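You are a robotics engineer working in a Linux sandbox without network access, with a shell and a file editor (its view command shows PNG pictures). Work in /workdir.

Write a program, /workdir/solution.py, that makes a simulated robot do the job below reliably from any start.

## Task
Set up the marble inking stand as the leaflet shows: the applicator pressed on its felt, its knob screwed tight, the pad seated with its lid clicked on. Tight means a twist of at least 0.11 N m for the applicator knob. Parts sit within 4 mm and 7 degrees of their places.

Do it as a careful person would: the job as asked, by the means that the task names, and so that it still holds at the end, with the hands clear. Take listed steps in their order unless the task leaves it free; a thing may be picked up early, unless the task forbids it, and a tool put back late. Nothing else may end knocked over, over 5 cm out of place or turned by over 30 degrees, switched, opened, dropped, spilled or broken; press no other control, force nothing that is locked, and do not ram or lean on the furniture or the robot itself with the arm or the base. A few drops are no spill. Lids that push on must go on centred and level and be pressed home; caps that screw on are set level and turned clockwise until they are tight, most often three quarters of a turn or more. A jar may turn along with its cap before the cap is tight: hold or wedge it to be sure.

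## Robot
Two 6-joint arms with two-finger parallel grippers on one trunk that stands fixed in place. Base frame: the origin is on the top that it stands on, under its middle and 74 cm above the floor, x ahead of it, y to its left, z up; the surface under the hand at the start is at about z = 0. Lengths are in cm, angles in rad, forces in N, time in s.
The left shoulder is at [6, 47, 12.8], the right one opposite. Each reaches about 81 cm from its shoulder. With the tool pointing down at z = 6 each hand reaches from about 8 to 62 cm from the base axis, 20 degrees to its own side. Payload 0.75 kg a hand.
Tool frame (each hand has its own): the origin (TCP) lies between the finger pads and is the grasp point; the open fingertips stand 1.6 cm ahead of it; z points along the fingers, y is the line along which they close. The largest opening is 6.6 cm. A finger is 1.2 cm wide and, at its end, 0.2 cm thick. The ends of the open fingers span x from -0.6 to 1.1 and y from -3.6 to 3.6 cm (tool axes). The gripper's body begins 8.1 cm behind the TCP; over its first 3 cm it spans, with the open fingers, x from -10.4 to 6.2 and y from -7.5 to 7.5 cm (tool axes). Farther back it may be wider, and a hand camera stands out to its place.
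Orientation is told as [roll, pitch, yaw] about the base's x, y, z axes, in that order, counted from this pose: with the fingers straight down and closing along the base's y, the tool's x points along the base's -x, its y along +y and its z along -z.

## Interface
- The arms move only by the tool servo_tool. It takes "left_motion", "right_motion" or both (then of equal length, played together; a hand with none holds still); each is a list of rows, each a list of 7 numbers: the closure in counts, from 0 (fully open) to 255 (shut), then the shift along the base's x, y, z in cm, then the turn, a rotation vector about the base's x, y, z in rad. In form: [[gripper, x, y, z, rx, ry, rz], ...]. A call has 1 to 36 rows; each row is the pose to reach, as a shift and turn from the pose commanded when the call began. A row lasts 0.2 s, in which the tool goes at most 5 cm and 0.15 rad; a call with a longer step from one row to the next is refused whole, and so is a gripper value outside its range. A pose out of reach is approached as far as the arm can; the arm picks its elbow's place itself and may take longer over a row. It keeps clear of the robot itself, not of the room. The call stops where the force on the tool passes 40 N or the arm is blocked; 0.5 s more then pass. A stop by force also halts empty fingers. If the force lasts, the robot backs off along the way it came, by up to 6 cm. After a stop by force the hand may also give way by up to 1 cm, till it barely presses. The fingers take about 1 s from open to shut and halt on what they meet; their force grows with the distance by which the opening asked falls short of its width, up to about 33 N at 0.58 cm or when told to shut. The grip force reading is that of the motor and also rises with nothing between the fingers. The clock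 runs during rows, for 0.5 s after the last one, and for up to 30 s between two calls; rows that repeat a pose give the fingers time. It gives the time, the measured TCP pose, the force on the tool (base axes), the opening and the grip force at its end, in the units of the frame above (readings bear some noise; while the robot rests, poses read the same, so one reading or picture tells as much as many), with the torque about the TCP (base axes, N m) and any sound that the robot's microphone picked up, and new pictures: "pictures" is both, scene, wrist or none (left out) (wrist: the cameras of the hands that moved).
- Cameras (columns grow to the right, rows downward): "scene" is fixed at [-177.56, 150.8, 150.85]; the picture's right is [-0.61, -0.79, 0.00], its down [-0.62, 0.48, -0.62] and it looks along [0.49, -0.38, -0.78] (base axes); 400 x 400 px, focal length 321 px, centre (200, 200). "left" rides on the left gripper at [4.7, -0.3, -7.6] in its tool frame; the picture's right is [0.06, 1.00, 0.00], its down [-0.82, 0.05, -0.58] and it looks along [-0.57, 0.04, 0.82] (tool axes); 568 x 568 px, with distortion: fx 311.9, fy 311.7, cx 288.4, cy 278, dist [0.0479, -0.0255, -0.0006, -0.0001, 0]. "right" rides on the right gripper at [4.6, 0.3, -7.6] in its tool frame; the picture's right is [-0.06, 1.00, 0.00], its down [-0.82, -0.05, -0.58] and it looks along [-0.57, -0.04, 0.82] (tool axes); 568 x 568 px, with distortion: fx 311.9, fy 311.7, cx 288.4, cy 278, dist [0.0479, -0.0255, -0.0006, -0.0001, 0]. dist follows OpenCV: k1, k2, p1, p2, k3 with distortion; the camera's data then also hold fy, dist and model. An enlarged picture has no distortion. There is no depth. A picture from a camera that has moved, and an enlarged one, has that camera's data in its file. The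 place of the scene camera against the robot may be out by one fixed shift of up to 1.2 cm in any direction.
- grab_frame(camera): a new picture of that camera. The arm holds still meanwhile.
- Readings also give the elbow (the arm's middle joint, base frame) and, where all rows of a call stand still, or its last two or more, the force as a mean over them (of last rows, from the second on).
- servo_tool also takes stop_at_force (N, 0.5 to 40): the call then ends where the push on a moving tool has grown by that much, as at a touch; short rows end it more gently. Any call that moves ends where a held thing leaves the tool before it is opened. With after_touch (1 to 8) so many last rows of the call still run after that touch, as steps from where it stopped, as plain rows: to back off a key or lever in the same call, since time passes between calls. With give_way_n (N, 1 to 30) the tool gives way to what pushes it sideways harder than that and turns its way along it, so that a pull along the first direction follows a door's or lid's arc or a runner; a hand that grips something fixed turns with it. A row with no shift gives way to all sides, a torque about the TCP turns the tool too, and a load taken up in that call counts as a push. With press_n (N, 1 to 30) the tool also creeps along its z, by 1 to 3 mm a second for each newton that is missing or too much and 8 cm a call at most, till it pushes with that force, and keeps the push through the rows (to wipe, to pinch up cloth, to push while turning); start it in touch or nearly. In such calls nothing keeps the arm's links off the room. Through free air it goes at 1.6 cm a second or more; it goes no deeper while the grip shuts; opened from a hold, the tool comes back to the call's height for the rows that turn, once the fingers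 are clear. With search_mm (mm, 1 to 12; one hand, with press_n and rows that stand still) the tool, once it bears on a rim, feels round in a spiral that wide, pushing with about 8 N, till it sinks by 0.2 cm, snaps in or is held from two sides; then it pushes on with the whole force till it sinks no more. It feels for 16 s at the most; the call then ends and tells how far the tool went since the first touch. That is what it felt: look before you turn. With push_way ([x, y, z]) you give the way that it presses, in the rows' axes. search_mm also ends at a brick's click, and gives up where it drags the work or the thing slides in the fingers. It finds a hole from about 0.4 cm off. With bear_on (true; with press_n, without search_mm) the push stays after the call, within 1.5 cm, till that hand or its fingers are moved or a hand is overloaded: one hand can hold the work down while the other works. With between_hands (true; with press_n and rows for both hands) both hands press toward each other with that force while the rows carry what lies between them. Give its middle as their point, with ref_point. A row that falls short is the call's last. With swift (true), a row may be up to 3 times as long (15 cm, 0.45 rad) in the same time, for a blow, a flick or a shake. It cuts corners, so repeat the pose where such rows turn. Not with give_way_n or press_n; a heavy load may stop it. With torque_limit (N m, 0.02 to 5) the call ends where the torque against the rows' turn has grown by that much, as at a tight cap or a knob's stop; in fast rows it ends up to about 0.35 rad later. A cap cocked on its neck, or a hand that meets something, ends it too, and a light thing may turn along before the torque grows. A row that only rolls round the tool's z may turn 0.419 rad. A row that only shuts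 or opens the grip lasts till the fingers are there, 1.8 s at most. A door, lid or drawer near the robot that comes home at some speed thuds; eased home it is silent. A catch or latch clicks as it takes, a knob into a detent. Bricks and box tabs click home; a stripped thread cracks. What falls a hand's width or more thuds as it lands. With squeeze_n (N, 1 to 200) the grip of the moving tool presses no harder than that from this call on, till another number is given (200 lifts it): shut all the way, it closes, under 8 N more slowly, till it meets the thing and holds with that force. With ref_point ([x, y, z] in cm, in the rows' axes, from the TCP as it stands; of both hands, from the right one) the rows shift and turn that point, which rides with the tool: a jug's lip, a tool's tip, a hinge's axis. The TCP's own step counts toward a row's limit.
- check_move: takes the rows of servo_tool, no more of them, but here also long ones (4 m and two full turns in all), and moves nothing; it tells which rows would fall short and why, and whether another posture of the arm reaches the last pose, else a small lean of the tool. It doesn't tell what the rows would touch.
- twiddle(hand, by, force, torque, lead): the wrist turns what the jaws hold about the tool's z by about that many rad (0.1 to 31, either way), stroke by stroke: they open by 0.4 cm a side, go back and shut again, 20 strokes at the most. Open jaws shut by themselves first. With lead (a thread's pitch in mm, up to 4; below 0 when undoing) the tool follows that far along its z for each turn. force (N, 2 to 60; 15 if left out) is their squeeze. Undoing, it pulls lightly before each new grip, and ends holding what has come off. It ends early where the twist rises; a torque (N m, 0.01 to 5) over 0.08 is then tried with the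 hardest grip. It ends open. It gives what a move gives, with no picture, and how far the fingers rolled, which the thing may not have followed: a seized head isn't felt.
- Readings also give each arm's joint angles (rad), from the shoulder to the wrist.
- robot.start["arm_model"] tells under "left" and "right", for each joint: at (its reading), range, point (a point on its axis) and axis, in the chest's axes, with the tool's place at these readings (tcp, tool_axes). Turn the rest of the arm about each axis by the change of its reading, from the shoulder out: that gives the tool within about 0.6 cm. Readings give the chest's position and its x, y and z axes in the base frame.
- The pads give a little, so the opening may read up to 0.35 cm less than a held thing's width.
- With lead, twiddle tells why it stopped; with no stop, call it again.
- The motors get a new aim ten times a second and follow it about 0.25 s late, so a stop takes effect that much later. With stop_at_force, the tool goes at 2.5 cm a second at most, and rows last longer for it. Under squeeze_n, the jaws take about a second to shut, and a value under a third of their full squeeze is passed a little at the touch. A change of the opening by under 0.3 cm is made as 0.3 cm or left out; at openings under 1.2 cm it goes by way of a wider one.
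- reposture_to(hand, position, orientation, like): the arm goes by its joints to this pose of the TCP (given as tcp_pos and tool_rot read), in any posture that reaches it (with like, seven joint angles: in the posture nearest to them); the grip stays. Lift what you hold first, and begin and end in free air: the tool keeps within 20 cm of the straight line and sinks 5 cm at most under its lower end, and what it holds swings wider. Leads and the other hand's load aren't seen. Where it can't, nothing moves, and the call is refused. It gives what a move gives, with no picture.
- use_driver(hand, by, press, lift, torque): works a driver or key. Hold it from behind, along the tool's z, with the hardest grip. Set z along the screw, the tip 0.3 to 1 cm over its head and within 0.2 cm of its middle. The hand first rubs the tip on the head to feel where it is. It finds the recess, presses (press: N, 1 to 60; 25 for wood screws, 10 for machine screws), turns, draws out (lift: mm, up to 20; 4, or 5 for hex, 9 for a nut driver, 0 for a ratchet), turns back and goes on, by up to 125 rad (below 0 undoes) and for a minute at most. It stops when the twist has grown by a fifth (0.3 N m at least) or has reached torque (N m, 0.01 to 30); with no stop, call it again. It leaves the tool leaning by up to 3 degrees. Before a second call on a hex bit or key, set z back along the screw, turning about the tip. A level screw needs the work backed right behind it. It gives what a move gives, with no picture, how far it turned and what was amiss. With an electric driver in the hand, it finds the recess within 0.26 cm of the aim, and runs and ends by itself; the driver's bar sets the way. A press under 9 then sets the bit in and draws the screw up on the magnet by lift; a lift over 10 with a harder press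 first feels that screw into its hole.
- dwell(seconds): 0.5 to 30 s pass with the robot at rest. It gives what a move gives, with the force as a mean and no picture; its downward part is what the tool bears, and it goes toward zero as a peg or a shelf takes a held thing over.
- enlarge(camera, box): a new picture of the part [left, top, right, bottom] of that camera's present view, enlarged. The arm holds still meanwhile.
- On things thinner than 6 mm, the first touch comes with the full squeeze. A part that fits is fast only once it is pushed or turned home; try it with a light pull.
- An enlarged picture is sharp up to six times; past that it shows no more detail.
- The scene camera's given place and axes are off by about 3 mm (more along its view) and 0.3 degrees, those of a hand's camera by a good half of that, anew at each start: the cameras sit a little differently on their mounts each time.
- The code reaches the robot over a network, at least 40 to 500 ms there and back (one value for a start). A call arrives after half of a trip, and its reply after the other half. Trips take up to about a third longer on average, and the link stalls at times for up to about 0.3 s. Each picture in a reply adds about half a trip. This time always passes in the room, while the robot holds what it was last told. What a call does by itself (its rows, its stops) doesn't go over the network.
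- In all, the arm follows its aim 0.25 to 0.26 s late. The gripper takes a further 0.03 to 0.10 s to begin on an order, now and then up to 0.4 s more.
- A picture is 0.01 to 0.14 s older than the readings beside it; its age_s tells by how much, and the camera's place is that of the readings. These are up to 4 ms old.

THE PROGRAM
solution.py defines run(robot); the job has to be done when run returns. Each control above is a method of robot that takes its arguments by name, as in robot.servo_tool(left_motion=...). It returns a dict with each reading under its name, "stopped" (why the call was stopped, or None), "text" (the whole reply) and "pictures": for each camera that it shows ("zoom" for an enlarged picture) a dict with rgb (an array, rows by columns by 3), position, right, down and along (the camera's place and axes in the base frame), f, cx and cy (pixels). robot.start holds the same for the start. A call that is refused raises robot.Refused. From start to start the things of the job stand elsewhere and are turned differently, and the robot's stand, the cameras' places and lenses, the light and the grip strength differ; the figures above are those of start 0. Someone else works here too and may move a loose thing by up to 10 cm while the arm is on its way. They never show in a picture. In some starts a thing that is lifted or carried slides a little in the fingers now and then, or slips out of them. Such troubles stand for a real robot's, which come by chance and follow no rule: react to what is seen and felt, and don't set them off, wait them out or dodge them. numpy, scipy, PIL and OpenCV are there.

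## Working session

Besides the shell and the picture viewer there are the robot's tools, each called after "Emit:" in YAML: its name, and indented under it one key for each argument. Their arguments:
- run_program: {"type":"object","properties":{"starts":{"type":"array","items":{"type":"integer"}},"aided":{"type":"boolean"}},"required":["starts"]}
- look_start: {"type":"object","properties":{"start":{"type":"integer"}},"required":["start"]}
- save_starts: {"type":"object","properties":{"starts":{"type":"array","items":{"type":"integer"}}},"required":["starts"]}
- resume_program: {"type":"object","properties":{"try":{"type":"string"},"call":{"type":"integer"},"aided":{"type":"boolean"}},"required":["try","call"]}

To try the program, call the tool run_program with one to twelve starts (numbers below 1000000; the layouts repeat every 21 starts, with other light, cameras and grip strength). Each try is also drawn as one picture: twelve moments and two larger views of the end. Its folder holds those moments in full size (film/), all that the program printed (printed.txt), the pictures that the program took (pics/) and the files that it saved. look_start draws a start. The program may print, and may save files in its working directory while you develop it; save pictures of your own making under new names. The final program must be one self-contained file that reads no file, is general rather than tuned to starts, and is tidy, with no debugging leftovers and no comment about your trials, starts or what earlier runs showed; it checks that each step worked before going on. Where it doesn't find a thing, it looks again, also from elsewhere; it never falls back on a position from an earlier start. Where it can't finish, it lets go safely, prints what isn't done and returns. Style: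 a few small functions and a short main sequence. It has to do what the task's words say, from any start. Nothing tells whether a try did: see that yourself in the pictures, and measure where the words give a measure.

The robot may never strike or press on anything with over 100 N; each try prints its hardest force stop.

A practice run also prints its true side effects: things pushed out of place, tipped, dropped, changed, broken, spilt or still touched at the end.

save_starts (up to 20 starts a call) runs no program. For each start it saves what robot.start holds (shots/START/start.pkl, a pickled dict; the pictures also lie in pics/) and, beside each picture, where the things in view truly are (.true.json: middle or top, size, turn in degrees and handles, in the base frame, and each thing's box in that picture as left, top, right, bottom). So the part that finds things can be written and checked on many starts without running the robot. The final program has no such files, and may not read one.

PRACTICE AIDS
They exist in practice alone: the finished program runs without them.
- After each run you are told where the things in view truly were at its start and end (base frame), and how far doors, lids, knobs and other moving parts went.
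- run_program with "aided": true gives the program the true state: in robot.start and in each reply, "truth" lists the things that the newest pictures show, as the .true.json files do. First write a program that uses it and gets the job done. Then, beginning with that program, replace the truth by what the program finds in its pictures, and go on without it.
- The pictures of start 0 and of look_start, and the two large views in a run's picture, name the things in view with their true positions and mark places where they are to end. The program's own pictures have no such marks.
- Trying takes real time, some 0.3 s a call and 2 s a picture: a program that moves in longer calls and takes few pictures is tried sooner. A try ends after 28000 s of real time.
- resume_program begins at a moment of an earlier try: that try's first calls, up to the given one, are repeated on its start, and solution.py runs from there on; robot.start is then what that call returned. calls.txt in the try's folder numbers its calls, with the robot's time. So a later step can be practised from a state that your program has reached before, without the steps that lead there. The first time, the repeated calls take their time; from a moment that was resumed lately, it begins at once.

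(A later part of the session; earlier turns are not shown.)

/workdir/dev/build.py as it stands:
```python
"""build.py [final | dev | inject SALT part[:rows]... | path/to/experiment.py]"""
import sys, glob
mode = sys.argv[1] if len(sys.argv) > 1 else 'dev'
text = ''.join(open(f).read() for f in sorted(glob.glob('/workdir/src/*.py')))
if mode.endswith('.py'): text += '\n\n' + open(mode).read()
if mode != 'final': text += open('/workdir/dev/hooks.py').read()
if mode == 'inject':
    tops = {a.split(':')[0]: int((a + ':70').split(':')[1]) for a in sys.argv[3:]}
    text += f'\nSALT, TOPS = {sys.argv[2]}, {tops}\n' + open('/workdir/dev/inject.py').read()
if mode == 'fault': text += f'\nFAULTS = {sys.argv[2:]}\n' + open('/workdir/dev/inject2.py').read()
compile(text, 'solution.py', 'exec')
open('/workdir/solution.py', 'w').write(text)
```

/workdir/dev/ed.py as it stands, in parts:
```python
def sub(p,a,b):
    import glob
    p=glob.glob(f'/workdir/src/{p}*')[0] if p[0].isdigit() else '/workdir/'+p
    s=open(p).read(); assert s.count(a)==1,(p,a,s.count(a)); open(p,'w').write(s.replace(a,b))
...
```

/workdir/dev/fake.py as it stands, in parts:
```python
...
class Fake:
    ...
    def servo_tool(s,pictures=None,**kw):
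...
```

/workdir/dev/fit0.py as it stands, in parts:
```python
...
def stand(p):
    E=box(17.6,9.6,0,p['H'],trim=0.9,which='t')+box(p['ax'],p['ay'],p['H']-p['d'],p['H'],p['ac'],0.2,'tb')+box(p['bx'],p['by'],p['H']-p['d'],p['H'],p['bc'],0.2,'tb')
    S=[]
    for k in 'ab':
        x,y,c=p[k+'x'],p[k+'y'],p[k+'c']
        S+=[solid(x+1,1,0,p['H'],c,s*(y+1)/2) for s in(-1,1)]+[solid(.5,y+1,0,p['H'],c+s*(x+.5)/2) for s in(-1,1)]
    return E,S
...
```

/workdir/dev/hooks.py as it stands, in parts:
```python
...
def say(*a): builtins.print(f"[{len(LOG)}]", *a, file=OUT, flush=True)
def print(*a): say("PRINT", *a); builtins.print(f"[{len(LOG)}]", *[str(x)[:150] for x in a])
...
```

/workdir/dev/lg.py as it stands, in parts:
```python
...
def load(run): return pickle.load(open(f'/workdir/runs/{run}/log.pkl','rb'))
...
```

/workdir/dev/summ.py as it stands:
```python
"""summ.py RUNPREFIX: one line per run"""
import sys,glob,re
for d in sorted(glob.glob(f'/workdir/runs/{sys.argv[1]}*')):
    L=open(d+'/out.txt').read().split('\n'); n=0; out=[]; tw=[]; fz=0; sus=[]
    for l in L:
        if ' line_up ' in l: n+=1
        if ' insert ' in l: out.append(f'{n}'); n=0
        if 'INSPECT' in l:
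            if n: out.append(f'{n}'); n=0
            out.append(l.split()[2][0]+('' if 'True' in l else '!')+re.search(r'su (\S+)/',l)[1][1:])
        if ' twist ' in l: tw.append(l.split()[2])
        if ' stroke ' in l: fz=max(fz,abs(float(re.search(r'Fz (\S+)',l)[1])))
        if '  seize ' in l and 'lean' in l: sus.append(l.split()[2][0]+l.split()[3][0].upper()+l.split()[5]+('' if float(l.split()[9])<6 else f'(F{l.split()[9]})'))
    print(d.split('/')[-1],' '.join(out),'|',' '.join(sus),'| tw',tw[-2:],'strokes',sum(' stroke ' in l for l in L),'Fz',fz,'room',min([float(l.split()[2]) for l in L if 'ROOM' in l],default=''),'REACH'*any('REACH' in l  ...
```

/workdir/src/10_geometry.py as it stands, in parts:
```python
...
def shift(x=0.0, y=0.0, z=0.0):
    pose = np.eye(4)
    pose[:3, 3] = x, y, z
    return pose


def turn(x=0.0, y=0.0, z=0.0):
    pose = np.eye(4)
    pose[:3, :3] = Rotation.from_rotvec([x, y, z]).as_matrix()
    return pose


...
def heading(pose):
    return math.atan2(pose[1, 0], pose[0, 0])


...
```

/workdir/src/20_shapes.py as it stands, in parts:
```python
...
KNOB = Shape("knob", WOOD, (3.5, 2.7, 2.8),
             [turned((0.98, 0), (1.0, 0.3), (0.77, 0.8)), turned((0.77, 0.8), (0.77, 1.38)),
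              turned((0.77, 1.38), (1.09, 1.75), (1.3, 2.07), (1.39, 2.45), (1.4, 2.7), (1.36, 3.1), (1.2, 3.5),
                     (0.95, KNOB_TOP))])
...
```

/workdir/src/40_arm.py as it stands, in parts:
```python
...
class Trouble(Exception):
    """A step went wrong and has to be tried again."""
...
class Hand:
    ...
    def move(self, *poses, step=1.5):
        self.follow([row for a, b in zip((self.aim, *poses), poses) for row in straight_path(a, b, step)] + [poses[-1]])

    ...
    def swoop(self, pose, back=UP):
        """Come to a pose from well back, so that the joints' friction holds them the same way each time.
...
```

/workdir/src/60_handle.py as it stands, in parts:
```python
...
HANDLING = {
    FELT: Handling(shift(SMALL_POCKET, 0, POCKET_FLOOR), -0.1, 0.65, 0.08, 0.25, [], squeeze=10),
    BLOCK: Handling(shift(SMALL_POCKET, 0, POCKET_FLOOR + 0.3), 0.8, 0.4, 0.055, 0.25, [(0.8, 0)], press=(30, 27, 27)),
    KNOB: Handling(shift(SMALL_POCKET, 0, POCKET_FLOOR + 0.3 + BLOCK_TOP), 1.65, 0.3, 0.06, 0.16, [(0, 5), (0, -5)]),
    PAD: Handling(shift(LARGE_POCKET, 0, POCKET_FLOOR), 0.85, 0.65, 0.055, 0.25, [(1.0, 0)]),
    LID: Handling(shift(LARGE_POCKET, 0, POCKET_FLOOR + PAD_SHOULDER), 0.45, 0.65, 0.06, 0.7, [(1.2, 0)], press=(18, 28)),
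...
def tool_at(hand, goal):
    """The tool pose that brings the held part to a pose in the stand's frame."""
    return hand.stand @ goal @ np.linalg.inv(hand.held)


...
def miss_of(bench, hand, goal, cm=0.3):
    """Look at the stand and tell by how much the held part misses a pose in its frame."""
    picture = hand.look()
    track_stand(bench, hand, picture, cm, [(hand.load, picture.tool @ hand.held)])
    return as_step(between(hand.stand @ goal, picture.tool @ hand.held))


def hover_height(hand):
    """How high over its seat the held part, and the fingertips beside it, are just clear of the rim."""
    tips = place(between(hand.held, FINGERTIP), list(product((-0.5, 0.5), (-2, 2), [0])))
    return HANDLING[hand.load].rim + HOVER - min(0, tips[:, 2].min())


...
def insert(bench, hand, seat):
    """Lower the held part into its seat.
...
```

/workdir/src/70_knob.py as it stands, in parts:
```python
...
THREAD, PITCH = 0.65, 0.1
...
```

```bash
cd /workdir && cp -r src old/src_048_before && cat dev/ed.py | head -30 && python3 - <<'E'
import sys; sys.path.insert(0,'dev')
from ed import sub
sub('60', '''    """Lower the held part into its seat.

    The felt is let drop the last bit. The knob gets a twist to and fro that helps it onto the stud, and only one
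    go, since it may bring the block up with it.
    """
''', '''    """Lower the held part into its seat.

    The felt is let drop the last bit. The knob is never lifted for another go: it may bring the block up with it.
    """
''')
sub('60', '''            if hand.load is KNOB:
                hand.move(hand.aim @ turn(z=0.6), shift(z=-0.1) @ hand.aim)
            if miss_of(bench, hand, seat)[2] < HANDLING[hand.load].sunk:
                return
            if hand.load is KNOB:
                break
''', '''            if hand.load is KNOB or miss_of(bench, hand, seat)[2] < HANDLING[hand.load].sunk:
                return
''')
sub('70', '''def put_knob_on(bench, hand):
''', '''def work_onto_stud(bench, hand, seat):
    """Twist the knob to and fro until it has sunk onto the stud, steering it back to the middle each time."""
    for _ in range(5):
        hand.move(hand.aim @ turn(z=0.6), shift(z=-0.1) @ hand.aim)
        miss = miss_of(bench, hand, seat)
        if miss[2] < HANDLING[KNOB].sunk:
            return
        hand.move(shift(*-(hand.stand @ seat)[:3, :2] @ miss[:2]) @ hand.aim)
    raise Trouble("the knob would not go onto the stud")


def put_knob_on(bench, hand):
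''')
sub('70', '''    insert(bench, hand, seat @ shift(z=THREAD) @ turn(z=heading(start)))
''', '''    on_thread = seat @ shift(z=THREAD) @ turn(z=heading(start))
    insert(bench, hand, on_thread)
    work_onto_stud(bench, hand, on_thread)
''')
E
cat > dev/knob_off.py <<'E'
STEPS = STEPS[:4]
_line_up0, OFFS = line_up, []
def line_up(bench, hand, seat, slack):
    ok = _line_up0(bench, hand, seat, slack)
    if ok and hand.load is KNOB and not OFFS:
        k = int(hand.robot.start["pictures"]["scene"]["rgb"].sum()) % 8
        d = 0.25 * np.array([math.cos(k * math.pi / 4), math.sin(k * math.pi / 4)])
        OFFS.append(d); say("OFF", d)
        hand.swoop(tool_at(hand, shift(*d, hover_height(hand)) @ seat), hand.stand[:3, 2])
    return ok
E
python3 dev/build.py dev/knob_off.py
```

```text
def sub(p,a,b):
    import glob
    p=glob.glob(f'/workdir/src/{p}*')[0] if p[0].isdigit() else '/workdir/'+p
    s=open(p).read(); assert s.count(a)==1,(p,a,s.count(a)); open(p,'w').write(s.replace(a,b))
def between_marks(p,a,b,new):
    import glob
    p=glob.glob(f'/workdir/src/{p}*')[0] if p[0].isdigit() else '/workdir/'+p
    s=open(p).read(); i=s.index(a); j=s.index(b,i+1) if b else len(s); open(p,'w').write(s[:i]+new+s[j:])
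```

Emit:
run_program:
  starts: [401,402,403,404,405,406,407,408,409,410,411,412]
  aided: true

```text
start 401: the program ran to its end; ended at 594 s after 262 calls; force stops 0; side effects: none; picture: runs/048_start401/film.png
truly, at the start (base frame, cm): marble inking stand middle [20.0, -4.2, 1.1], turned -148.0 degrees; applicator block middle [25.6, 15.3, 2.1], turned 161.0 degrees; small solvent pad middle [5.2, -27.0, 1.8], turned -19.0 degrees; applicator knob middle [17.6, 32.5, 2.2], turned 8.0 degrees; solvent pad lid middle [19.3, -19.3, 1.5], turned -29.0 degrees; craft foil roll middle [68.0, -53.0, 7.5], turned 90.0 degrees; applicator parts board middle [15.9, 25.7, 0.8], turned -86.0 degrees; solvent pad board middle [15.6, -25.9, 0.4], turned -94.0 degrees; inking leaflet middle [48.9, -6.0, 13.3], turned -110.0 degrees
truly, at the end (base frame, cm): marble inking stand middle [19.7, -3.7, 1.1], turned -146.0 degrees; white blending felt middle [23.6, -1.0, 1.6], turned -149.0 degrees; applicator block middle [23.6, -1.1, 3.2], turned 32.0 degrees; small solvent pad middle [5.2, -27.0, 1.8], turned -19.0 degrees; applicator knob middle [23.6, -1.1, 5.7], turned 97.0 degrees; solvent pad lid middle [19.3, -19.3, 1.5], turned -29.0 degrees; applicator parts board middle [15.9, 25.7, 0.8], turned -86.0 degrees; solvent pad board middle [15.6, -25.9, 0.4], turned -94.0 degrees; inking leaflet middle [48.9, -6.0, 13.3], turned -110.0 degrees
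[262] The inking stand is set up.

start 402: the program ran to its end; ended at 689 s after 263 calls; force stops 1, the hardest at 42 N; side effects: none; picture: runs/048_start402/film.png
truly, at the start (base frame, cm): marble inking stand middle [20.2, -1.3, 1.1], turned -129.0 degrees; applicator block middle [28.4, 22.3, 2.0], turned 107.0 degrees; inking leaflet middle [46.9, -7.7, 13.3], turned -103.0 degrees; applicator parts board middle [16.6, 26.9, 0.8], turned -73.0 degrees; solvent pad board middle [15.7, -27.6, 0.4], turned -116.0 degrees; blank tag carton middle [67.0, 48.0, 3.0], turned -98.0 degrees
truly, at the end (base frame, cm): marble inking stand middle [20.0, -0.9, 1.1], turned -128.0 degrees; applicator block middle [22.8, 2.9, 3.2], turned 50.0 degrees; small solvent pad middle [12.4, -17.7, 2.0], turned -74.0 degrees; applicator knob middle [22.8, 2.9, 5.7], turned 0.0 degrees; solvent pad lid middle [22.8, -31.8, 1.5], turned 122.0 degrees; applicator parts board middle [16.5, 26.9, 0.8], turned -73.0 degrees; solvent pad board middle [15.7, -27.6, 0.4], turned -116.0 degrees; inking leaflet middle [46.9, -7.7, 13.3], turned -103.0 degrees
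[48] knob: the knob has moved
[101] block: the left arm was stopped: stopped in row 4 (left hand): the held thing left the tool; the commanded pose is now the measured one
[263] The inking stand is set up.

start 403: the program ran to its end; ended at 571 s after 229 calls; force stops 0; side effects: none; picture: runs/048_start403/film.png
truly, at the start (base frame, cm): marble inking stand middle [19.7, 0.9, 1.1], turned 19.0 degrees; applicator block middle [20.6, 23.4, 2.3], turned -117.0 degrees; small solvent pad middle [13.1, -25.6, 2.0], turned 65.0 degrees; solvent pad lid middle [20.9, -14.5, 1.1], turned -31.0 degrees; craft foil roll middle [68.0, -53.0, 7.5], turned 90.0 degrees; applicator parts board middle [11.8, 23.8, 0.8], turned -70.0 degrees; inking leaflet middle [47.3, 8.5, 13.3], turned -72.0 degrees; solvent pad board middle [12.5, -26.7, 0.4], turned -97.0 degrees; blank tag carton middle [67.0, 48.0, 3.0], turned -98.0 degrees
truly, at the end (base frame, cm): marble inking stand middle [19.6, 1.2, 1.1], turned 18.0 degrees; applicator block middle [15.1, -0.2, 3.2], turned -164.0 degrees; small solvent pad middle [13.1, -25.6, 2.0], turned 65.0 degrees; applicator knob middle [15.1, -0.2, 5.7], turned -42.0 degrees; solvent pad lid middle [20.9, -14.5, 1.1], turned -31.0 degrees; solvent pad board middle [12.5, -26.7, 0.4], turned -97.0 degrees; applicator parts board middle [11.8, 23.8, 0.8], turned -70.0 degrees; inking leaflet middle [47.3, 8.5, 13.3], turned -72.0 degrees
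[68] knob: the left arm fell short
[229] The inking stand is set up.

start 404: the program ran to its end; ended at 878 s after 393 calls; force stops 0; side effects: none; picture: runs/048_start404/film.png
truly, at the start (base frame, cm): marble inking stand middle [22.1, -2.0, 1.1], turned 158.0 degrees; applicator block middle [22.8, 31.4, 1.9], turned -44.0 degrees; small solvent pad middle [5.4, -14.9, 1.7], turned -62.0 degrees; craft foil roll middle [68.0, -53.0, 7.5], turned 90.0 degrees; applicator parts board middle [11.7, 26.6, 0.8], turned -79.0 degrees; inking leaflet middle [48.2, -12.8, 13.3], turned -80.0 degrees; solvent pad board middle [13.5, -24.4, 0.4], turned -110.0 degrees; blank tag carton middle [67.0, 48.0, 3.0], turned -98.0 degrees
truly, at the end (base frame, cm): marble inking stand middle [22.1, -2.1, 1.1], turned 157.0 degrees; applicator block middle [26.4, -3.9, 3.2], turned -25.0 degrees; small solvent pad middle [5.4, -14.9, 1.7], turned -62.0 degrees; applicator knob middle [26.4, -3.9, 5.7], turned 123.0 degrees; solvent pad lid middle [21.9, -16.4, 1.4], turned 150.0 degrees; applicator parts board middle [11.7, 26.6, 0.8], turned -79.0 degrees; solvent pad board middle [13.5, -24.4, 0.4], turned -110.0 degrees; inking leaflet middle [48.2, -12.8, 13.3], turned -80.0 degrees
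[118] block: the block has moved
[232] knob: the fingers missed
[393] The inking stand is set up.

start 405: the program ran to its end; ended at 661 s after 236 calls; force stops 0; side effects: none; picture: runs/048_start405/film.png
truly, at the start (base frame, cm): marble inking stand middle [22.5, 5.4, 1.1], turned 21.0 degrees; applicator block middle [26.9, 28.5, 1.5], turned 77.0 degrees; solvent pad lid middle [28.0, -22.1, 1.2], turned 92.0 degrees; craft foil roll middle [68.0, -53.0, 7.5], turned 90.0 degrees; solvent pad board middle [15.8, -25.1, 0.4], turned -104.0 degrees; blank tag carton middle [67.0, 48.0, 3.0], turned -98.0 degrees; applicator parts board middle [12.4, 26.0, 0.8], turned -91.0 degrees
truly, at the end (base frame, cm): marble inking stand middle [22.3, 5.9, 1.1], turned 19.0 degrees; applicator block middle [17.8, 4.4, 3.2], turned 17.0 degrees; applicator knob middle [17.8, 4.4, 5.7], turned -129.0 degrees; solvent pad lid middle [28.0, -22.1, 1.2], turned 92.0 degrees; solvent pad board middle [15.8, -25.1, 0.4], turned -104.0 degrees; applicator parts board middle [12.4, 26.0, 0.8], turned -91.0 degrees; inking leaflet middle [49.2, 6.3, 13.3], turned -98.0 degrees
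[91] block: the block has moved
[236] The inking stand is set up.

start 406: the program ran to its end; ended at 781 s after 354 calls; force stops 0; side effects: none; picture: runs/048_start406/film.png
truly, at the start (base frame, cm): marble inking stand middle [17.5, -3.1, 1.1], turned -19.0 degrees; applicator block middle [26.7, 14.5, 1.5], turned -61.0 degrees; craft foil roll middle [68.0, -53.0, 7.5], turned 90.0 degrees; applicator parts board middle [15.0, 26.5, 0.8], turned -90.0 degrees; solvent pad board middle [18.9, -23.7, 0.4], turned -97.0 degrees
truly, at the end (base frame, cm): marble inking stand middle [17.5, -2.6, 1.1], turned -21.0 degrees; applicator block middle [13.0, -0.8, 3.2], turned -23.0 degrees; small solvent pad middle [19.1, -16.5, 2.0], turned -138.0 degrees; applicator knob middle [13.0, -0.8, 5.7], turned 87.0 degrees; solvent pad lid middle [28.5, -25.0, 1.4], turned -152.0 degrees; solvent pad board middle [18.9, -23.7, 0.4], turned -97.0 degrees; applicator parts board middle [14.8, 26.7, 0.8], turned -90.0 degrees; inking leaflet middle [45.7, 0.5, 13.3], turned -86.0 degrees
[185] block: the block does not sit in its place
[354] The inking stand is set up.

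start 407: the program ran to its end; ended at 544 s after 247 calls; force stops 0; side effects: none; picture: runs/048_start407/film.png
truly, at the start (base frame, cm): marble inking stand middle [18.8, 4.7, 1.1], turned -14.0 degrees; small solvent pad middle [17.2, -18.1, 2.0], turned 56.0 degrees; solvent pad lid middle [4.2, -18.6, 1.1], turned 132.0 degrees; craft foil roll middle [68.0, -53.0, 7.5], turned 90.0 degrees; applicator parts board middle [13.2, 26.1, 0.8], turned -78.0 degrees; solvent pad board middle [18.1, -19.1, 0.4], turned -59.0 degrees; inking leaflet middle [47.4, 1.0, 13.3], turned -100.0 degrees
truly, at the end (base frame, cm): marble inking stand middle [18.8, 4.5, 1.1], turned -14.0 degrees; applicator block middle [14.2, 5.7, 3.2], turned -16.0 degrees; small solvent pad middle [17.2, -18.1, 2.0], turned 56.0 degrees; applicator knob middle [14.2, 5.7, 5.7], turned -58.0 degrees; solvent pad lid middle [4.2, -18.6, 1.1], turned 132.0 degrees; solvent pad board middle [18.1, -19.1, 0.4], turned -59.0 degrees; applicator parts board middle [13.2, 26.1, 0.8], turned -78.0 degrees; inking leaflet middle [47.4, 1.0, 13.3], turned -100.0 degrees
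[247] The inking stand is set up.

start 408: the program ran to its end; ended at 633 s after 253 calls; force stops 0; side effects: none; picture: runs/048_start408/film.png
truly, at the start (base frame, cm): marble inking stand middle [16.7, 1.9, 1.1], turned -49.0 degrees; white blending felt middle [20.8, -20.1, 1.8], turned 83.0 degrees; applicator block middle [24.1, -29.8, 2.3], turned 11.0 degrees; small solvent pad middle [26.8, 27.1, 2.0], turned 158.0 degrees; solvent pad lid middle [26.9, 16.0, 1.5], turned -1.0 degrees; applicator parts board middle [16.1, -24.1, 0.8], turned 83.0 degrees; solvent pad board middle [18.3, 23.3, 0.4], turned 90.0 degrees
truly, at the end (base frame, cm): marble inking stand middle [16.5, 1.3, 1.1], turned -46.0 degrees; white blending felt middle [13.2, 4.5, 1.6], turned -48.0 degrees; applicator block middle [13.2, 4.7, 3.2], turned 132.0 degrees; small solvent pad middle [26.8, 27.1, 2.0], turned 158.0 degrees; applicator knob middle [13.2, 4.7, 5.7], turned 167.0 degrees; solvent pad lid middle [26.9, 16.0, 1.5], turned -1.0 degrees; solvent pad board middle [18.3, 23.3, 0.4], turned 90.0 degrees; applicator parts board middle [16.1, -24.1, 0.8], turned 83.0 degrees
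[253] The inking stand is set up.

start 409: the program ran to its end; ended at 581 s after 224 calls; force stops 0; side effects: none; picture: runs/048_start409/film.png
truly, at the start (base frame, cm): marble inking stand middle [19.9, 3.0, 1.1], turned -143.0 degrees; applicator block middle [6.6, 23.8, 1.9], turned 46.0 degrees; small solvent pad middle [4.5, -15.2, 1.6], turned -167.0 degrees; solvent pad lid middle [21.8, -21.7, 1.5], turned -145.0 degrees; craft foil roll middle [68.0, -53.0, 7.5], turned 90.0 degrees; applicator parts board middle [18.3, 25.1, 0.8], turned -89.0 degrees; solvent pad board middle [14.8, -27.1, 0.4], turned -104.0 degrees; blank tag carton middle [67.0, 48.0, 3.0], turned -98.0 degrees; inking leaflet middle [47.0, -8.8, 13.3], turned -106.0 degrees
truly, at the end (base frame, cm): marble inking stand middle [19.4, 3.6, 1.1], turned -139.0 degrees; applicator block middle [23.0, 6.7, 3.2], turned -141.0 degrees; small solvent pad middle [4.5, -15.2, 1.6], turned -167.0 degrees; applicator knob middle [23.0, 6.7, 5.7], turned 122.0 degrees; solvent pad lid middle [21.8, -21.7, 1.5], turned -145.0 degrees; applicator parts board middle [18.3, 25.1, 0.8], turned -89.0 degrees; solvent pad board middle [14.8, -27.1, 0.4], turned -104.0 degrees; inking leaflet middle [47.0, -8.8, 13.3], turned -106.0 degrees
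[224] The inking stand is set up.

start 410: the program ran to its end; ended at 610 s after 249 calls; force stops 0; side effects: none; picture: runs/048_start410/film.png
truly, at the start (base frame, cm): marble inking stand middle [18.8, 0.4, 1.1], turned 41.0 degrees; applicator block middle [2.6, 22.4, 1.5], turned -76.0 degrees; small solvent pad middle [13.7, -24.1, 2.0], turned 113.0 degrees; solvent pad lid middle [27.7, -20.6, 0.7], turned -25.0 degrees; craft foil roll middle [68.0, -53.0, 7.5], turned 90.0 degrees; applicator parts board middle [16.6, 22.3, 0.8], turned -85.0 degrees; solvent pad board middle [10.4, -24.9, 0.4], turned -86.0 degrees; inking leaflet middle [45.2, -5.4, 13.3], turned -94.0 degrees
truly, at the end (base frame, cm): marble inking stand middle [18.8, 0.4, 1.1], turned 41.0 degrees; white blending felt middle [15.2, -2.6, 1.6], turned 38.0 degrees; applicator block middle [15.2, -2.6, 3.2], turned 39.0 degrees; small solvent pad middle [13.7, -24.1, 2.0], turned 113.0 degrees; applicator knob middle [15.2, -2.6, 5.7], turned 167.0 degrees; solvent pad lid middle [27.7, -20.6, 0.7], turned -25.0 degrees; applicator parts board middle [16.6, 22.3, 0.8], turned -85.0 degrees; solvent pad board middle [10.4, -24.9, 0.4], turned -86.0 degrees; inking leaflet middle [45.2, -5.4, 13.3], turned -94.0 degrees
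[50] knob: the knob has moved
[249] The inking stand is set up.

start 411: the program ran to its end; ended at 792 s after 326 calls; force stops 5, the hardest at 43 N; side effects: none; picture: runs/048_start411/film.png
truly, at the start (base frame, cm): marble inking stand middle [16.8, -2.8, 1.1], turned -90.0 degrees; applicator block middle [22.9, 12.6, 1.5], turned -151.0 degrees; small solvent pad middle [21.9, -20.2, 1.2], turned 151.0 degrees; solvent pad lid middle [-3.3, -21.9, 1.5], turned -19.0 degrees; craft foil roll middle [63.0, -58.0, 7.5], turned 90.0 degrees; blank tag carton middle [62.0, 43.0, 3.0], turned -98.0 degrees; inking leaflet middle [43.5, -4.7, 13.3], turned -99.0 degrees
truly, at the end (base frame, cm): marble inking stand middle [17.0, -3.3, 1.1], turned -90.0 degrees; white blending felt middle [17.0, 1.5, 1.6], turned -92.0 degrees; applicator block middle [17.0, 1.4, 3.2], turned -92.0 degrees; small solvent pad middle [21.9, -20.2, 1.2], turned 151.0 degrees; applicator knob middle [17.0, 1.4, 5.7], turned -142.0 degrees; solvent pad lid middle [-3.3, -21.9, 1.5], turned -19.0 degrees; applicator parts board middle [7.8, 19.9, 0.8], turned -95.0 degrees; solvent pad board middle [4.3, -26.6, 0.4], turned -92.0 degrees; inking leaflet middle [43.5, -4.7, 13.3], turned -99.0 degrees
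[123] block: the block did not go home
[166] block: the block did not go home
[326] The inking stand is set up.

start 412: the program ran to its end; ended at 499 s after 213 calls; force stops 0; side effects: none; picture: runs/048_start412/film.png
truly, at the start (base frame, cm): marble inking stand middle [20.8, 3.2, 1.1], turned -145.0 degrees; white blending felt middle [15.5, 20.0, 1.8], turned -87.0 degrees; applicator block middle [27.8, 26.3, 2.3], turned -62.0 degrees; small solvent pad middle [2.0, -28.2, 2.0], turned -117.0 degrees; solvent pad lid middle [20.6, -15.8, 1.2], turned -178.0 degrees; craft foil roll middle [68.0, -53.0, 7.5], turned 90.0 degrees; applicator parts board middle [19.4, 24.7, 0.8], turned -87.0 degrees; solvent pad board middle [9.4, -23.7, 0.4], turned -112.0 degrees
truly, at the end (base frame, cm): marble inking stand middle [20.8, 3.2, 1.1], turned -145.0 degrees; applicator block middle [24.6, 5.9, 3.2], turned -147.0 degrees; small solvent pad middle [2.0, -28.2, 2.0], turned -117.0 degrees; applicator knob middle [24.6, 5.9, 5.7], turned -134.0 degrees; solvent pad lid middle [20.6, -15.8, 1.2], turned -178.0 degrees; applicator parts board middle [19.4, 24.7, 0.8], turned -87.0 degrees; solvent pad board middle [9.4, -23.7, 0.4], turned -112.0 degrees; inking leaflet middle [48.4, 5.7, 13.3], turned -108.0 degrees
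[213] The inking stand is set up.
```

```bash
cd /workdir && for d in runs/048*; do echo $d $(grep -c work_onto $d/out.txt); grep work_onto $d/out.txt | sed 's/.*est/   est/' | cut -c1-100; done; python3 dev/summ.py 048 | cut -c1-190
```

```text
runs/048_start401 2
   est [-0.8 -2.6  8.1] true [-0.7 -2.8  8.5 84.   1. ] Fz 10.7
   est [-0.6 -1.4  7.9] true [-0.2 -2.   8.5 84.   0. ] Fz 12.7
runs/048_start402 1
   est [0.1 1.4 6.1] true [ -0.6   1.7   6.5 -57.    0. ] Fz 9.3
runs/048_start403 3
   est [5.1 1.4 9. ] true [  4.    0.3   8.5 -40.    4. ] Fz 12.5
   est [ 4.  -0.5  9.2] true [  2.4  -1.3   8.5 -41.    3. ] Fz 11.2
   est [-0.7 -0.6  5.6] true [ -0.4  -0.4   6.5 -63.    1. ] Fz 9.4
runs/048_start404 3
   est [-1.5 -5.4  6.7] true [ -1.7  -5.5   7.5 -59.   10. ] Fz 8.3
   est [ 0.8 -2.1  8.2] true [  1.3   0.2   6.5 -39.    0. ] Fz 7.8
   est [ 0.7 -1.2  7.8] true [  0.9   1.1   6.5 -38.    0. ] Fz 9.3
runs/048_start405 1
   est [-0.5 -1.4  6.6] true [-1.1 -1.4  6.5 45.   0. ] Fz 12.4
runs/048_start406 1
   est [0.2 0.4 6.4] true [ -1.5   0.7   6.5 -71.    0. ] Fz 8.5
runs/048_start407 1
   est [0.6 0.7 6.5] true [ -0.5   0.5   6.5 -45.    0. ] Fz 6.3
runs/048_start408 1
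   est [1.9 1.  6.2] true [ 1.   1.3  6.5 28.   1. ] Fz 7.7
runs/048_start409 2
   est [4.2 3.3 8.5] true [  2.9   2.6   8.5 -85.    5. ] Fz 10.0
   est [0.8 0.7 6.1] true [ -0.5   0.2   6.5 -86.    0. ] Fz 11.3
runs/048_start410 1
   est [1.9 0.3 6. ] true [  0.9   0.3   6.5 -38.    1. ] Fz 11.6
runs/048_start411 1
   est [-0.4 -0.9  8. ] true [  0.   -1.    6.5 -58.    1. ] Fz 7.9
runs/048_start412 1
   est [ 1.2 -0.4  6.7] true [ 0.4 -0.3  6.5  8.   0. ] Fz 8.4
048_start401 5 f.00 4 b.82 4 b.96 | fL3 kL5 kL29 bL9 kR3(F8.1) | tw ['0.024', '0.199'] strokes 9 Fz 11.3 room -0.2  real time 222 cpu 16 robot 594.1
048_start402 3 f.00 3 b.91 3 b.99 | fL1 kL15 kL18 bL17 bL20 kL1 | tw ['0.167', '0.229'] strokes 9 Fz 10.0 room 0.3  real time 246 cpu 19 robot 689.3
048_start403 2 f.00 2 b.81 2 b.93 | fL1 kL15 bL3(F6.0) kR4 | tw ['-0.002', '0.198'] strokes 11 Fz 10.0 room -0.6 REACH real time 207 cpu 16 robot 571.3
048_start404 4 f.00 5 4 4 b.84 2 b.83 3 b.95 | fL1 kL5 kL38 bL12 bL2 kR4 kR24 kR1 | tw ['0.197', '0.244'] strokes 10 Fz 10.5 room -0.2  real time 336 cpu 30 robot 878.1
048_start405 5 f.98 2 b.92 3 b.00 | fL5 kL31 bL8 bL2 kL5(F9.8) | tw ['0.026', '0.168'] strokes 9 Fz 12.0 room   real time 229 cpu 16 robot 660.6
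048_start406 3 f.00 6 b!.91 b!.88 2 b.90 5 b.00 | fL2 kL27 kL1 kL42 bL1 bR3 kR0 | tw ['0.197', '0.2'] strokes 12 Fz 7.7 room -0.8  real time 321 cpu 22 robot 780.9
048_start407 3 f.00 4 b.78 5 b.93 | fL0 kL34 bL2 kL2 | tw ['0.151', '0.204'] strokes 12 Fz 6.1 room   real time 207 cpu 14 robot 544.3
048_start408 4 f.00 9 b.87 5 b.95 | fR2 kR27 bR4 kL5 | tw ['0.015', '0.208'] strokes 13 Fz 6.7 room   real time 229 cpu 16 robot 633.4
048_start409 3 f.00 2 b.87 4 b.97 | fL3 kL44 bL15 kL4 | tw ['0.032', '0.189'] strokes 9 Fz 10.6 room   real time 220 cpu 15 robot 580.5
048_start410 3 f.00 6 b.88 2 b.94 | fL2 kL43 kL19 bL15 kR1 | tw ['0.177', '0.275'] strokes 9 Fz 11.9 room   real time 220 cpu 16 robot 610.2
048_start411 2 f.00 12 2 3 b.90 3 b.98 | fL9 kL32 bL14 bL15 bL8(F7.2) kR6 | tw ['0.16', '0.207'] strokes 9 Fz 10.2 room   real time 286 cpu 23 robot 791.8
048_start412 4 f.00 2 b.88 2 b.90 | fL2 kL36(F6.6) bL8(F6.0) kL1(F6.4) | tw ['0.173', '0.211'] strokes 9 Fz 10.1 room   real time 186 cpu 14 robot 498.8
```

```bash
cd /workdir && awk -F'[][]' '$2>=112 && $2<=124' runs/048_start411/out.txt | cut -c1-200;  awk -F'[][]' '$2>=158 && $2<=215' runs/048_start411/out.txt | grep -v take | cut -c1-200
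```

```text
[112]    line_up [ 0.9 -1.3  1.1 -0.2 -0.   0.2] st 0.95/0.44 est [-0.9  1.3  7.6] true [-2.   2.   7.5  0.   1. ] Fz 2.1
[114]    line_up [-0.7 -1.1  0.4 -0.1 -0.   0.3] st 0.95/0.44 est [0.7 1.1 6.9] true [-1.   1.   6.5  0.   1. ] Fz 2.5
[116]    line_up [-0.4  0.9 -1.5 -0.1 -0.  -0.4] st 0.94/0.45 est [ 0.4 -0.9  5. ] true [-1.   0.   4.5 -1.   1. ] Fz 2.2
[118]    line_up [-0.1  0.7  0.2  0.1  0.   0.1] st 0.93/0.43 est [ 0.1 -0.7  6.7] true [-1.   0.   6.5  0.   1. ] Fz 2.2
[120]    insert [-1.1  0.2 -0.1  0.1  0.1 -0.1] st 0.91/0.39 est [ 1.1 -0.2 -0.1] true [ 0.   0.  -0.5  0.   1. ] Fz 10.3
[121]   HEARD None STOP stopped in row 5 (left hand): the force on the tool passed its limit at 43 N (the readings are from after the stop); the commanded pose is now the measured one
[122]   HEARD None STOP stopped in row 5 (left hand): the force on the tool passed its limit at 40 N (the readings are from after the stop); the commanded pose is now the measured one
[123]   HEARD None STOP stopped in row 5 (left hand): the force on the tool passed its limit at 40 N (the readings are from after the stop); the commanded pose is now the measured one
[123]   press [-1.2, 1.8, -1.0] 
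[123] PRINT block: the block did not go home
[159]    line_up [-2.  -2.2 -3.6 -0.5 -0.   1. ] st 0.93/0.41 est [ 2.   2.2 17.9] true [ 1.   2.  17.5  1.   1. ] Fz 2.7
[161]    line_up [ 0.4  0.3  0.3 -0.2 -0.3 -0.2] st 0.94/0.43 est [-0.4 -0.3  6.8] true [-1.  -1.   6.5  0.   0. ] Fz 1.5
[163]    insert [-0.4 -0.2 -0.4 -0.2 -0.2 -0. ] st 0.92/0.39 est [ 0.4  0.2 -0.4] true [ 0.   0.  -0.5  0.   0. ] Fz 10.8
[164]   HEARD None STOP stopped in row 5 (left hand): the force on the tool passed its limit at 40 N (the readings are from after the stop); the commanded pose is now the measured one
[165]   HEARD None STOP stopped in row 5 (left hand): the force on the tool passed its limit at 40 N (the readings are from after the stop); the commanded pose is now the measured one
[166]   press [-4.7, 21.3, 22.6] 
[166] PRINT block: the block did not go home
[182] stand left [17.  -3.9 -0.2  0.  -0.  -1.6] 0.98/0.92
[184]   locate block 4 [23.6 11.4  0.5] lean 12 su 0.77/1.00 [([23.3, 12.1, 1.8], 0)]
[184]   LOCATED block (array([23.6, 11.4,  0.5]), 12) ([23.3, 12.1, 1.8], 0)
[197]   seize block left lean 8 w 3.51 Fz 7.2 [4.6 0.4 6.8]
[199]    hold block [-1.1 -0.1 -1.1  0.2  2.5 -0. ] su 0.73/0.82 w 3.51 tips [5.4 0.1 8.2]
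[202]    hold block [ 0.5 -0.1 -2.6 -0.1 -2.1 -0. ] su 0.69/0.83 w 3.51 tips [ 5.3  0.1 10.5]
[204]    line_up [-3.3 -0.3 -1.7 -0.5 -0.4  0.4] st 0.95/0.42 est [ 3.3  0.3 19.8] true [ 3.   1.  20.5  0.   4. ] Fz 2.9
[206]    line_up [ 1.4  0.5 -1.  -0.2 -0.2 -0.3] st 0.92/0.36 est [-1.4 -0.5  5.5] true [-2.   0.   6.5 -1.   4. ] Fz 1.6
[208]    line_up [-0.1  0.  -0.5  0.1 -0.1  0.2] st 0.82/0.43 est [ 0.1 -0.   6. ] true [-1.   0.   6.5  0.   4. ] Fz 2.0
[210]    insert [-0.9 -0.1 -0.4  0.   0.   0.1] st 0.92/0.39 est [ 0.9  0.1 -0.4] true [0.  1.  0.5 0.  3. ] Fz 6.5
[211]   press [-3.4, 12.7, 29.4] 
```

```bash
cd /workdir; grep -h "  press " runs/04[2348]*/out.txt | grep -v snap | awk '{print $3,$4,$5}' | tr -d '[],' | awk '{printf "%s/%s/%s  ", $1,$2,$3}'
```

```text
-4.5/6.4/33.6  -1.8/15.1/31.9  -2.3/7.9/30.3  -2.0/14.0/30.3  -2.7/11.7/30.9  -5.0/18.1/30.2  -2.2/17.7/30.8  -4.2/5.9/31.7  -6.6/19.7/28.9  -5.6/16.5/29.2  -4.6/7.8/33.2  -3.6/12.7/31.1  -3.1/11.1/32.5  -2.9/-19.4/30.5  -3.7/12.2/31.1  -1.6/15.6/31.8  -0.6/2.9/0.3  -2.8/12.0/32.2  -3.3/12.6/31.3  -5.1/13.6/32.5  -3.2/6.2/31.9  -0.8/12.9/32.4  -5.1/18.8/29.7  -6.5/19.2/31.2  -1.9/11.4/30.4  -3.4/11.0/31.4  -3.1/-13.5/31.4  -4.0/13.0/32.4  -2.4/11.4/31.7  -1.8/12.8/31.4  -3.3/-12.6/30.5  -2.4/13.5/30.3  -1.6/9.4/32.8  -4.9/17.2/31.6  -5.5/15.3/27.2  -3.1/17.9/31.9  -0.1/4.7/31.6  -4.4/13.5/30.5  0.0/11.2/30.8  -2.0/-11.4/31.9  -2.4/11.7/31.5  -1.8/-13.9/30.4  -1.6/16.3/31.0  -2.9/3.3/32.5  -1.2/1.8/-1.0  -4.7/21.3/22.6  -3.4/12.7/29.4  -3.5/11.7/29.3  
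```

```bash
cd /workdir && python3 - <<'E'
import pickle
L=pickle.load(open('runs/048_start411/log.pkl','rb'))
for e in L:
    if 'press_n' in e['args']:
        print(e['n'],e['args']['press_n'],e['left_tcp_pos'],e['left_tool_rot'],e['left_wrist_force'],e['left_joint angles'], e['t']); 
print(L[120]['text'][:1500])
print(L[118]['left_tcp_pos'],L[118]['left_wrist_force'])
E
```

```text
121 30 [16.6, 1.74, 3.78] [0.028, -0.304, -1.597] [-0.2, 2.1, 1.3] [1.318, 0.333, 0.0, 1.815, 0.086, 0.696, -0.333] 270.7
122 27 [16.62, 1.7, 3.78] [0.028, -0.304, -1.597] [-1.4, 2.6, 0.9] [1.318, 0.335, 0.0, 1.813, 0.086, 0.696, -0.333] 272.4
123 27 [16.62, 1.64, 3.79] [0.028, -0.304, -1.597] [-1.2, 1.8, -1.0] [1.318, 0.335, 0.0, 1.81, 0.086, 0.698, -0.333] 274.2
164 30 [16.63, 1.71, 3.79] [0.035, -0.314, -1.599] [-1.0, 1.7, 2.2] [1.318, 0.328, 0.0, 1.824, 0.082, 0.679, -0.33] 361.4
165 27 [16.64, 1.68, 3.79] [0.035, -0.314, -1.597] [-1.0, 3.2, 2.0] [1.318, 0.33, 0.0, 1.824, 0.082, 0.679, -0.33] 363.0
166 27 [16.75, 1.32, 3.77] [0.04, -0.325, -1.6] [-4.7, 21.3, 22.6] [1.319, 0.335, 0.0, 1.817, 0.08, 0.667, -0.33] 368.9
211 30 [16.77, 1.02, 3.66] [0.028, -0.175, -1.595] [-3.4, 12.7, 29.4] [1.333, 0.414, 0.0, 1.663, 0.023, 0.888, -0.274] 467.6
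t: 270.7
left_tcp_pos: [16.6, 1.74, 3.78]
left_tool_rot: [0.028, -0.304, -1.597]
left_wrist_force: [-0.2, 2.1, 1.3]
left_mean force: [-3.55, 12.46, 19.99]
left_moment: [-0.17, 0.0, 0.06]
left_gripper_width: 3.51
left_grasp_force: 22.4
left_joint angles: [1.318, 0.333, 0.0, 1.815, 0.086, 0.696, -0.333]
left_elbow: [9.91, 32.03, 39.2]
right_tcp_pos: [23.96, -30.12, 22.18]
right_tool_rot: [-0.012, -0.005, 0.002]
right_wrist_force: [-0.2, 0.5, -0.2]
right_mean force: [-0.24, 0.14, 0.21]
right_moment: [0.0, 0.01, -0.03]
right_gripper_width: 6.59
right_grasp_force: 0.0
right_joint angles: [0.764, -0.368, 0.0, 1.965, -0.012, 1.548, 0.763]
right_elbow: [2.2, -50.6, 42.91]
left joints allow a turn about the tool's z of: [2.618, -3.316]
chest position: [-0.01, 0.01, 12.8]
chest axes: [[1.0, 0.0, 0.0], [0.0, 1.0, 0.0], [0.0, 0.0, 1.0]]
stops so far: 1, the hardest at 43 N
stopped in row 5 (left hand): the force on the tool passed its limit at 43 N (the readings are from after the stop); the commanded pose is now the measured one
[16.56, 1.93, 3.9] [-0.4, 1.0, 10.3]
```

```bash
cd /workdir && sed -n 118,123p runs/048_start411/calls.txt | cut -c1-120; cat > solution.py <<'E'
import numpy as np
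def run(robot):
    for tilt in (0.0, 0.2, 0.4):
        way = np.array([-0.23 * tilt, 0.97 * tilt, -1]); way /= np.linalg.norm(way)
        r = robot.servo_tool(left_motion=[[255, 0, 0, 0, 0, 0, 0]] * 25, press_n=30, push_way=way.tolist(), pictures="none")
        print(tilt, r["left_tcp_pos"], r["left_tool_rot"], r["left_wrist_force"], r.get("left_mean force"), r["stopped"])
        r = robot.servo_tool(left_motion=[[255, 0, 0, 0, 0, 0, 0]] * 3, pictures="none")
        print("   after", r["left_tcp_pos"], r["left_wrist_force"])
E
```

```text
118 266.5 s grab_frame
119 268.4 s servo_tool
120 268.7 s grab_frame
121 270.7 s servo_tool
122 272.4 s servo_tool
123 274.2 s servo_tool
```

Emit:
resume_program:
  try: "048_start411"
  call: 120
  aided: true

```text
start 411: the program ran to its end; ended at 279 s after 6 calls; force stops 3, the hardest at 47 N; side effects: ink stand is still touched; stand block is still touched; picture: runs/049_start411/film.png
truly, at the start (base frame, cm): marble inking stand middle [16.8, -2.8, 1.1], turned -90.0 degrees; applicator block middle [22.9, 12.6, 1.5], turned -151.0 degrees; small solvent pad middle [21.9, -20.2, 1.2], turned 151.0 degrees; solvent pad lid middle [-3.3, -21.9, 1.5], turned -19.0 degrees; craft foil roll middle [63.0, -58.0, 7.5], turned 90.0 degrees; blank tag carton middle [62.0, 43.0, 3.0], turned -98.0 degrees; inking leaflet middle [43.5, -4.7, 13.3], turned -99.0 degrees
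truly, at the end (base frame, cm): marble inking stand middle [16.8, -2.8, 1.1], turned -90.0 degrees; white blending felt middle [17.0, 1.8, 1.6], turned -90.0 degrees; applicator block middle [16.9, 1.9, 3.3], turned -90.0 degrees; small solvent pad middle [21.9, -20.2, 1.2], turned 151.0 degrees; applicator knob middle [17.1, -6.3, 3.3], turned 63.0 degrees; solvent pad lid middle [-3.3, -21.9, 1.5], turned -19.0 degrees; applicator parts board middle [7.8, 19.9, 0.8], turned -95.0 degrees; inking leaflet middle [43.5, -4.7, 13.3], turned -99.0 degrees; solvent pad board middle [4.3, -26.6, 0.4], turned -92.0 degrees; frame bar board middle [33.0, 21.5, -30.6], turned -90.0 degrees
0.0 [16.54, 1.79, 3.78] [0.03, -0.314, -1.595] [-0.5, 1.3, 1.5] [-2.22, 9.25, 20.87] stopped in row 5 (left hand): the force on the tool passed its limit at 47 N (the readings are from after the stop); the commanded pose is now the measured one
   after [16.55, 1.81, 3.78] [-0.1, 2.9, -0.5]
0.2 [16.55, 1.82, 3.81] [0.035, -0.345, -1.595] [-0.7, 2.6, 2.5] [-1.27, 8.85, 18.6] stopped in row 6 (left hand): the force on the tool passed its limit at 47 N (the readings are from after the stop); the commanded pose is now the measured one
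   after [16.57, 1.82, 3.82] [-0.3, 2.0, -0.2]
0.4 [16.55, 1.89, 3.89] [0.051, -0.396, -1.6] [-0.3, 1.8, 2.9] [-0.77, 6.72, 20.8] stopped in row 8 (left hand): the force on the tool passed its limit at 46 N (the readings are from after the stop); the commanded pose is now the measured one
   after [16.56, 1.89, 3.9] [-1.0, 1.3, -0.5]
```

```bash
cd /workdir && cat > solution.py <<'E'
import numpy as np
def run(robot):
    for force, n in ((18, 10), (30, 20)):
        r = robot.servo_tool(left_motion=[[255, 0, 0, 0, 0, 0, 0]] * n, press_n=force, push_way=[0, 0, -1], pictures="none")
        print(force, r["t"], r["left_tcp_pos"], r["left_tool_rot"], r["left_wrist_force"], r.get("left_mean force"), r["stopped"])
    r = robot.servo_tool(left_motion=[[255, 0, 0, 0, 0, 0, 0]] * 3, pictures="none")
    print("   after", r["left_tcp_pos"], r["left_wrist_force"])
E
```

```text
(no output)
```

Emit:
resume_program:
  try: "048_start411"
  call: 120
  aided: true

```text
start 411: the program ran to its end; ended at 275 s after 3 calls; force stops 1, the hardest at 46 N; side effects: stand block is still touched; picture: runs/050_start411/film.png
truly, at the start (base frame, cm): marble inking stand middle [16.8, -2.8, 1.1], turned -90.0 degrees; applicator block middle [22.9, 12.6, 1.5], turned -151.0 degrees; small solvent pad middle [21.9, -20.2, 1.2], turned 151.0 degrees; solvent pad lid middle [-3.3, -21.9, 1.5], turned -19.0 degrees; craft foil roll middle [63.0, -58.0, 7.5], turned 90.0 degrees; blank tag carton middle [62.0, 43.0, 3.0], turned -98.0 degrees; inking leaflet middle [43.5, -4.7, 13.3], turned -99.0 degrees
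truly, at the end (base frame, cm): marble inking stand middle [16.8, -2.8, 1.1], turned -90.0 degrees; white blending felt middle [16.9, 1.9, 1.6], turned -90.0 degrees; applicator block middle [16.9, 1.8, 3.2], turned -90.0 degrees; small solvent pad middle [21.9, -20.2, 1.2], turned 151.0 degrees; applicator knob middle [17.1, -6.3, 3.3], turned 63.0 degrees; solvent pad lid middle [-3.3, -21.9, 1.5], turned -19.0 degrees; applicator parts board middle [7.8, 19.9, 0.8], turned -95.0 degrees; inking leaflet middle [43.5, -4.7, 13.3], turned -99.0 degrees; solvent pad board middle [4.3, -26.6, 0.4], turned -92.0 degrees; frame bar board middle [33.0, 21.5, -30.6], turned -90.0 degrees
18 271.6 [16.55, 1.78, 3.78] [0.03, -0.309, -1.597] [-2.1, 6.1, 17.4] [-1.85, 6.21, 17.58] None
30 273.1 [16.55, 1.77, 3.79] [0.03, -0.314, -1.595] [-1.4, 2.5, 1.1] [-2.81, 12.62, 26.99] stopped in row 4 (left hand): the force on the tool passed its limit at 46 N (the readings are from after the stop); the commanded pose is now the measured one
   after [16.56, 1.78, 3.79] [-1.2, 1.8, -0.1]
```

```bash
cd /workdir && cat > solution.py <<'E'
import numpy as np
def run(robot):
    push, depth = robot.servo_tool(left_motion=[[255, 0, 0, 0, 0, 0, 0]] * 3, pictures="none")["left_wrist_force"][2], 0
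    for k in range(10):
        d = min(0.6, (33 - push) / 20); depth += d
        r = robot.servo_tool(left_motion=[[255, 0, 0, -d * f, 0, 0, 0] for f in (0.33, 0.67, 1, 1, 1, 1)], pictures="none")
        push = r["left_wrist_force"][2]
        print(round(depth, 2), r["t"], r["left_tcp_pos"], r["left_wrist_force"], r.get("left_mean force"), r["stopped"])
        if push > 29 or r["stopped"]: break
E
```

```text
(no output)
```

Emit:
resume_program:
  try: "048_start411"
  call: 120
  aided: true

```text
start 411: the program ran to its end; ended at 276 s after 4 calls; force stops 0; side effects: ink stand is still touched; stand block is still touched; picture: runs/051_start411/film.png
truly, at the start (base frame, cm): marble inking stand middle [16.8, -2.8, 1.1], turned -90.0 degrees; applicator block middle [22.9, 12.6, 1.5], turned -151.0 degrees; small solvent pad middle [21.9, -20.2, 1.2], turned 151.0 degrees; solvent pad lid middle [-3.3, -21.9, 1.5], turned -19.0 degrees; craft foil roll middle [63.0, -58.0, 7.5], turned 90.0 degrees; blank tag carton middle [62.0, 43.0, 3.0], turned -98.0 degrees; inking leaflet middle [43.5, -4.7, 13.3], turned -99.0 degrees
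truly, at the end (base frame, cm): marble inking stand middle [16.9, -2.8, 1.1], turned -90.0 degrees; white blending felt middle [16.9, 1.8, 1.5], turned -90.0 degrees; applicator block middle [16.9, 1.8, 3.2], turned -90.0 degrees; small solvent pad middle [21.9, -20.2, 1.2], turned 151.0 degrees; applicator knob middle [17.2, -6.3, 3.3], turned 63.0 degrees; solvent pad lid middle [-3.3, -21.9, 1.5], turned -19.0 degrees; applicator parts board middle [7.8, 19.9, 0.8], turned -95.0 degrees; inking leaflet middle [43.5, -4.7, 13.3], turned -99.0 degrees; solvent pad board middle [4.3, -26.6, 0.4], turned -92.0 degrees; frame bar board middle [33.0, 21.5, -30.6], turned -90.0 degrees
0.6 272.3 [16.56, 1.84, 3.79] [-1.0, 4.4, 16.4] [-1.34, 4.5, 16.4] None
1.2 274.3 [16.57, 1.79, 3.79] [-1.7, 8.5, 24.3] [-2.64, 9.16, 23.97] None
1.63 276.3 [16.57, 1.77, 3.77] [-3.5, 16.4, 33.9] [-3.74, 17.2, 33.72] None
```

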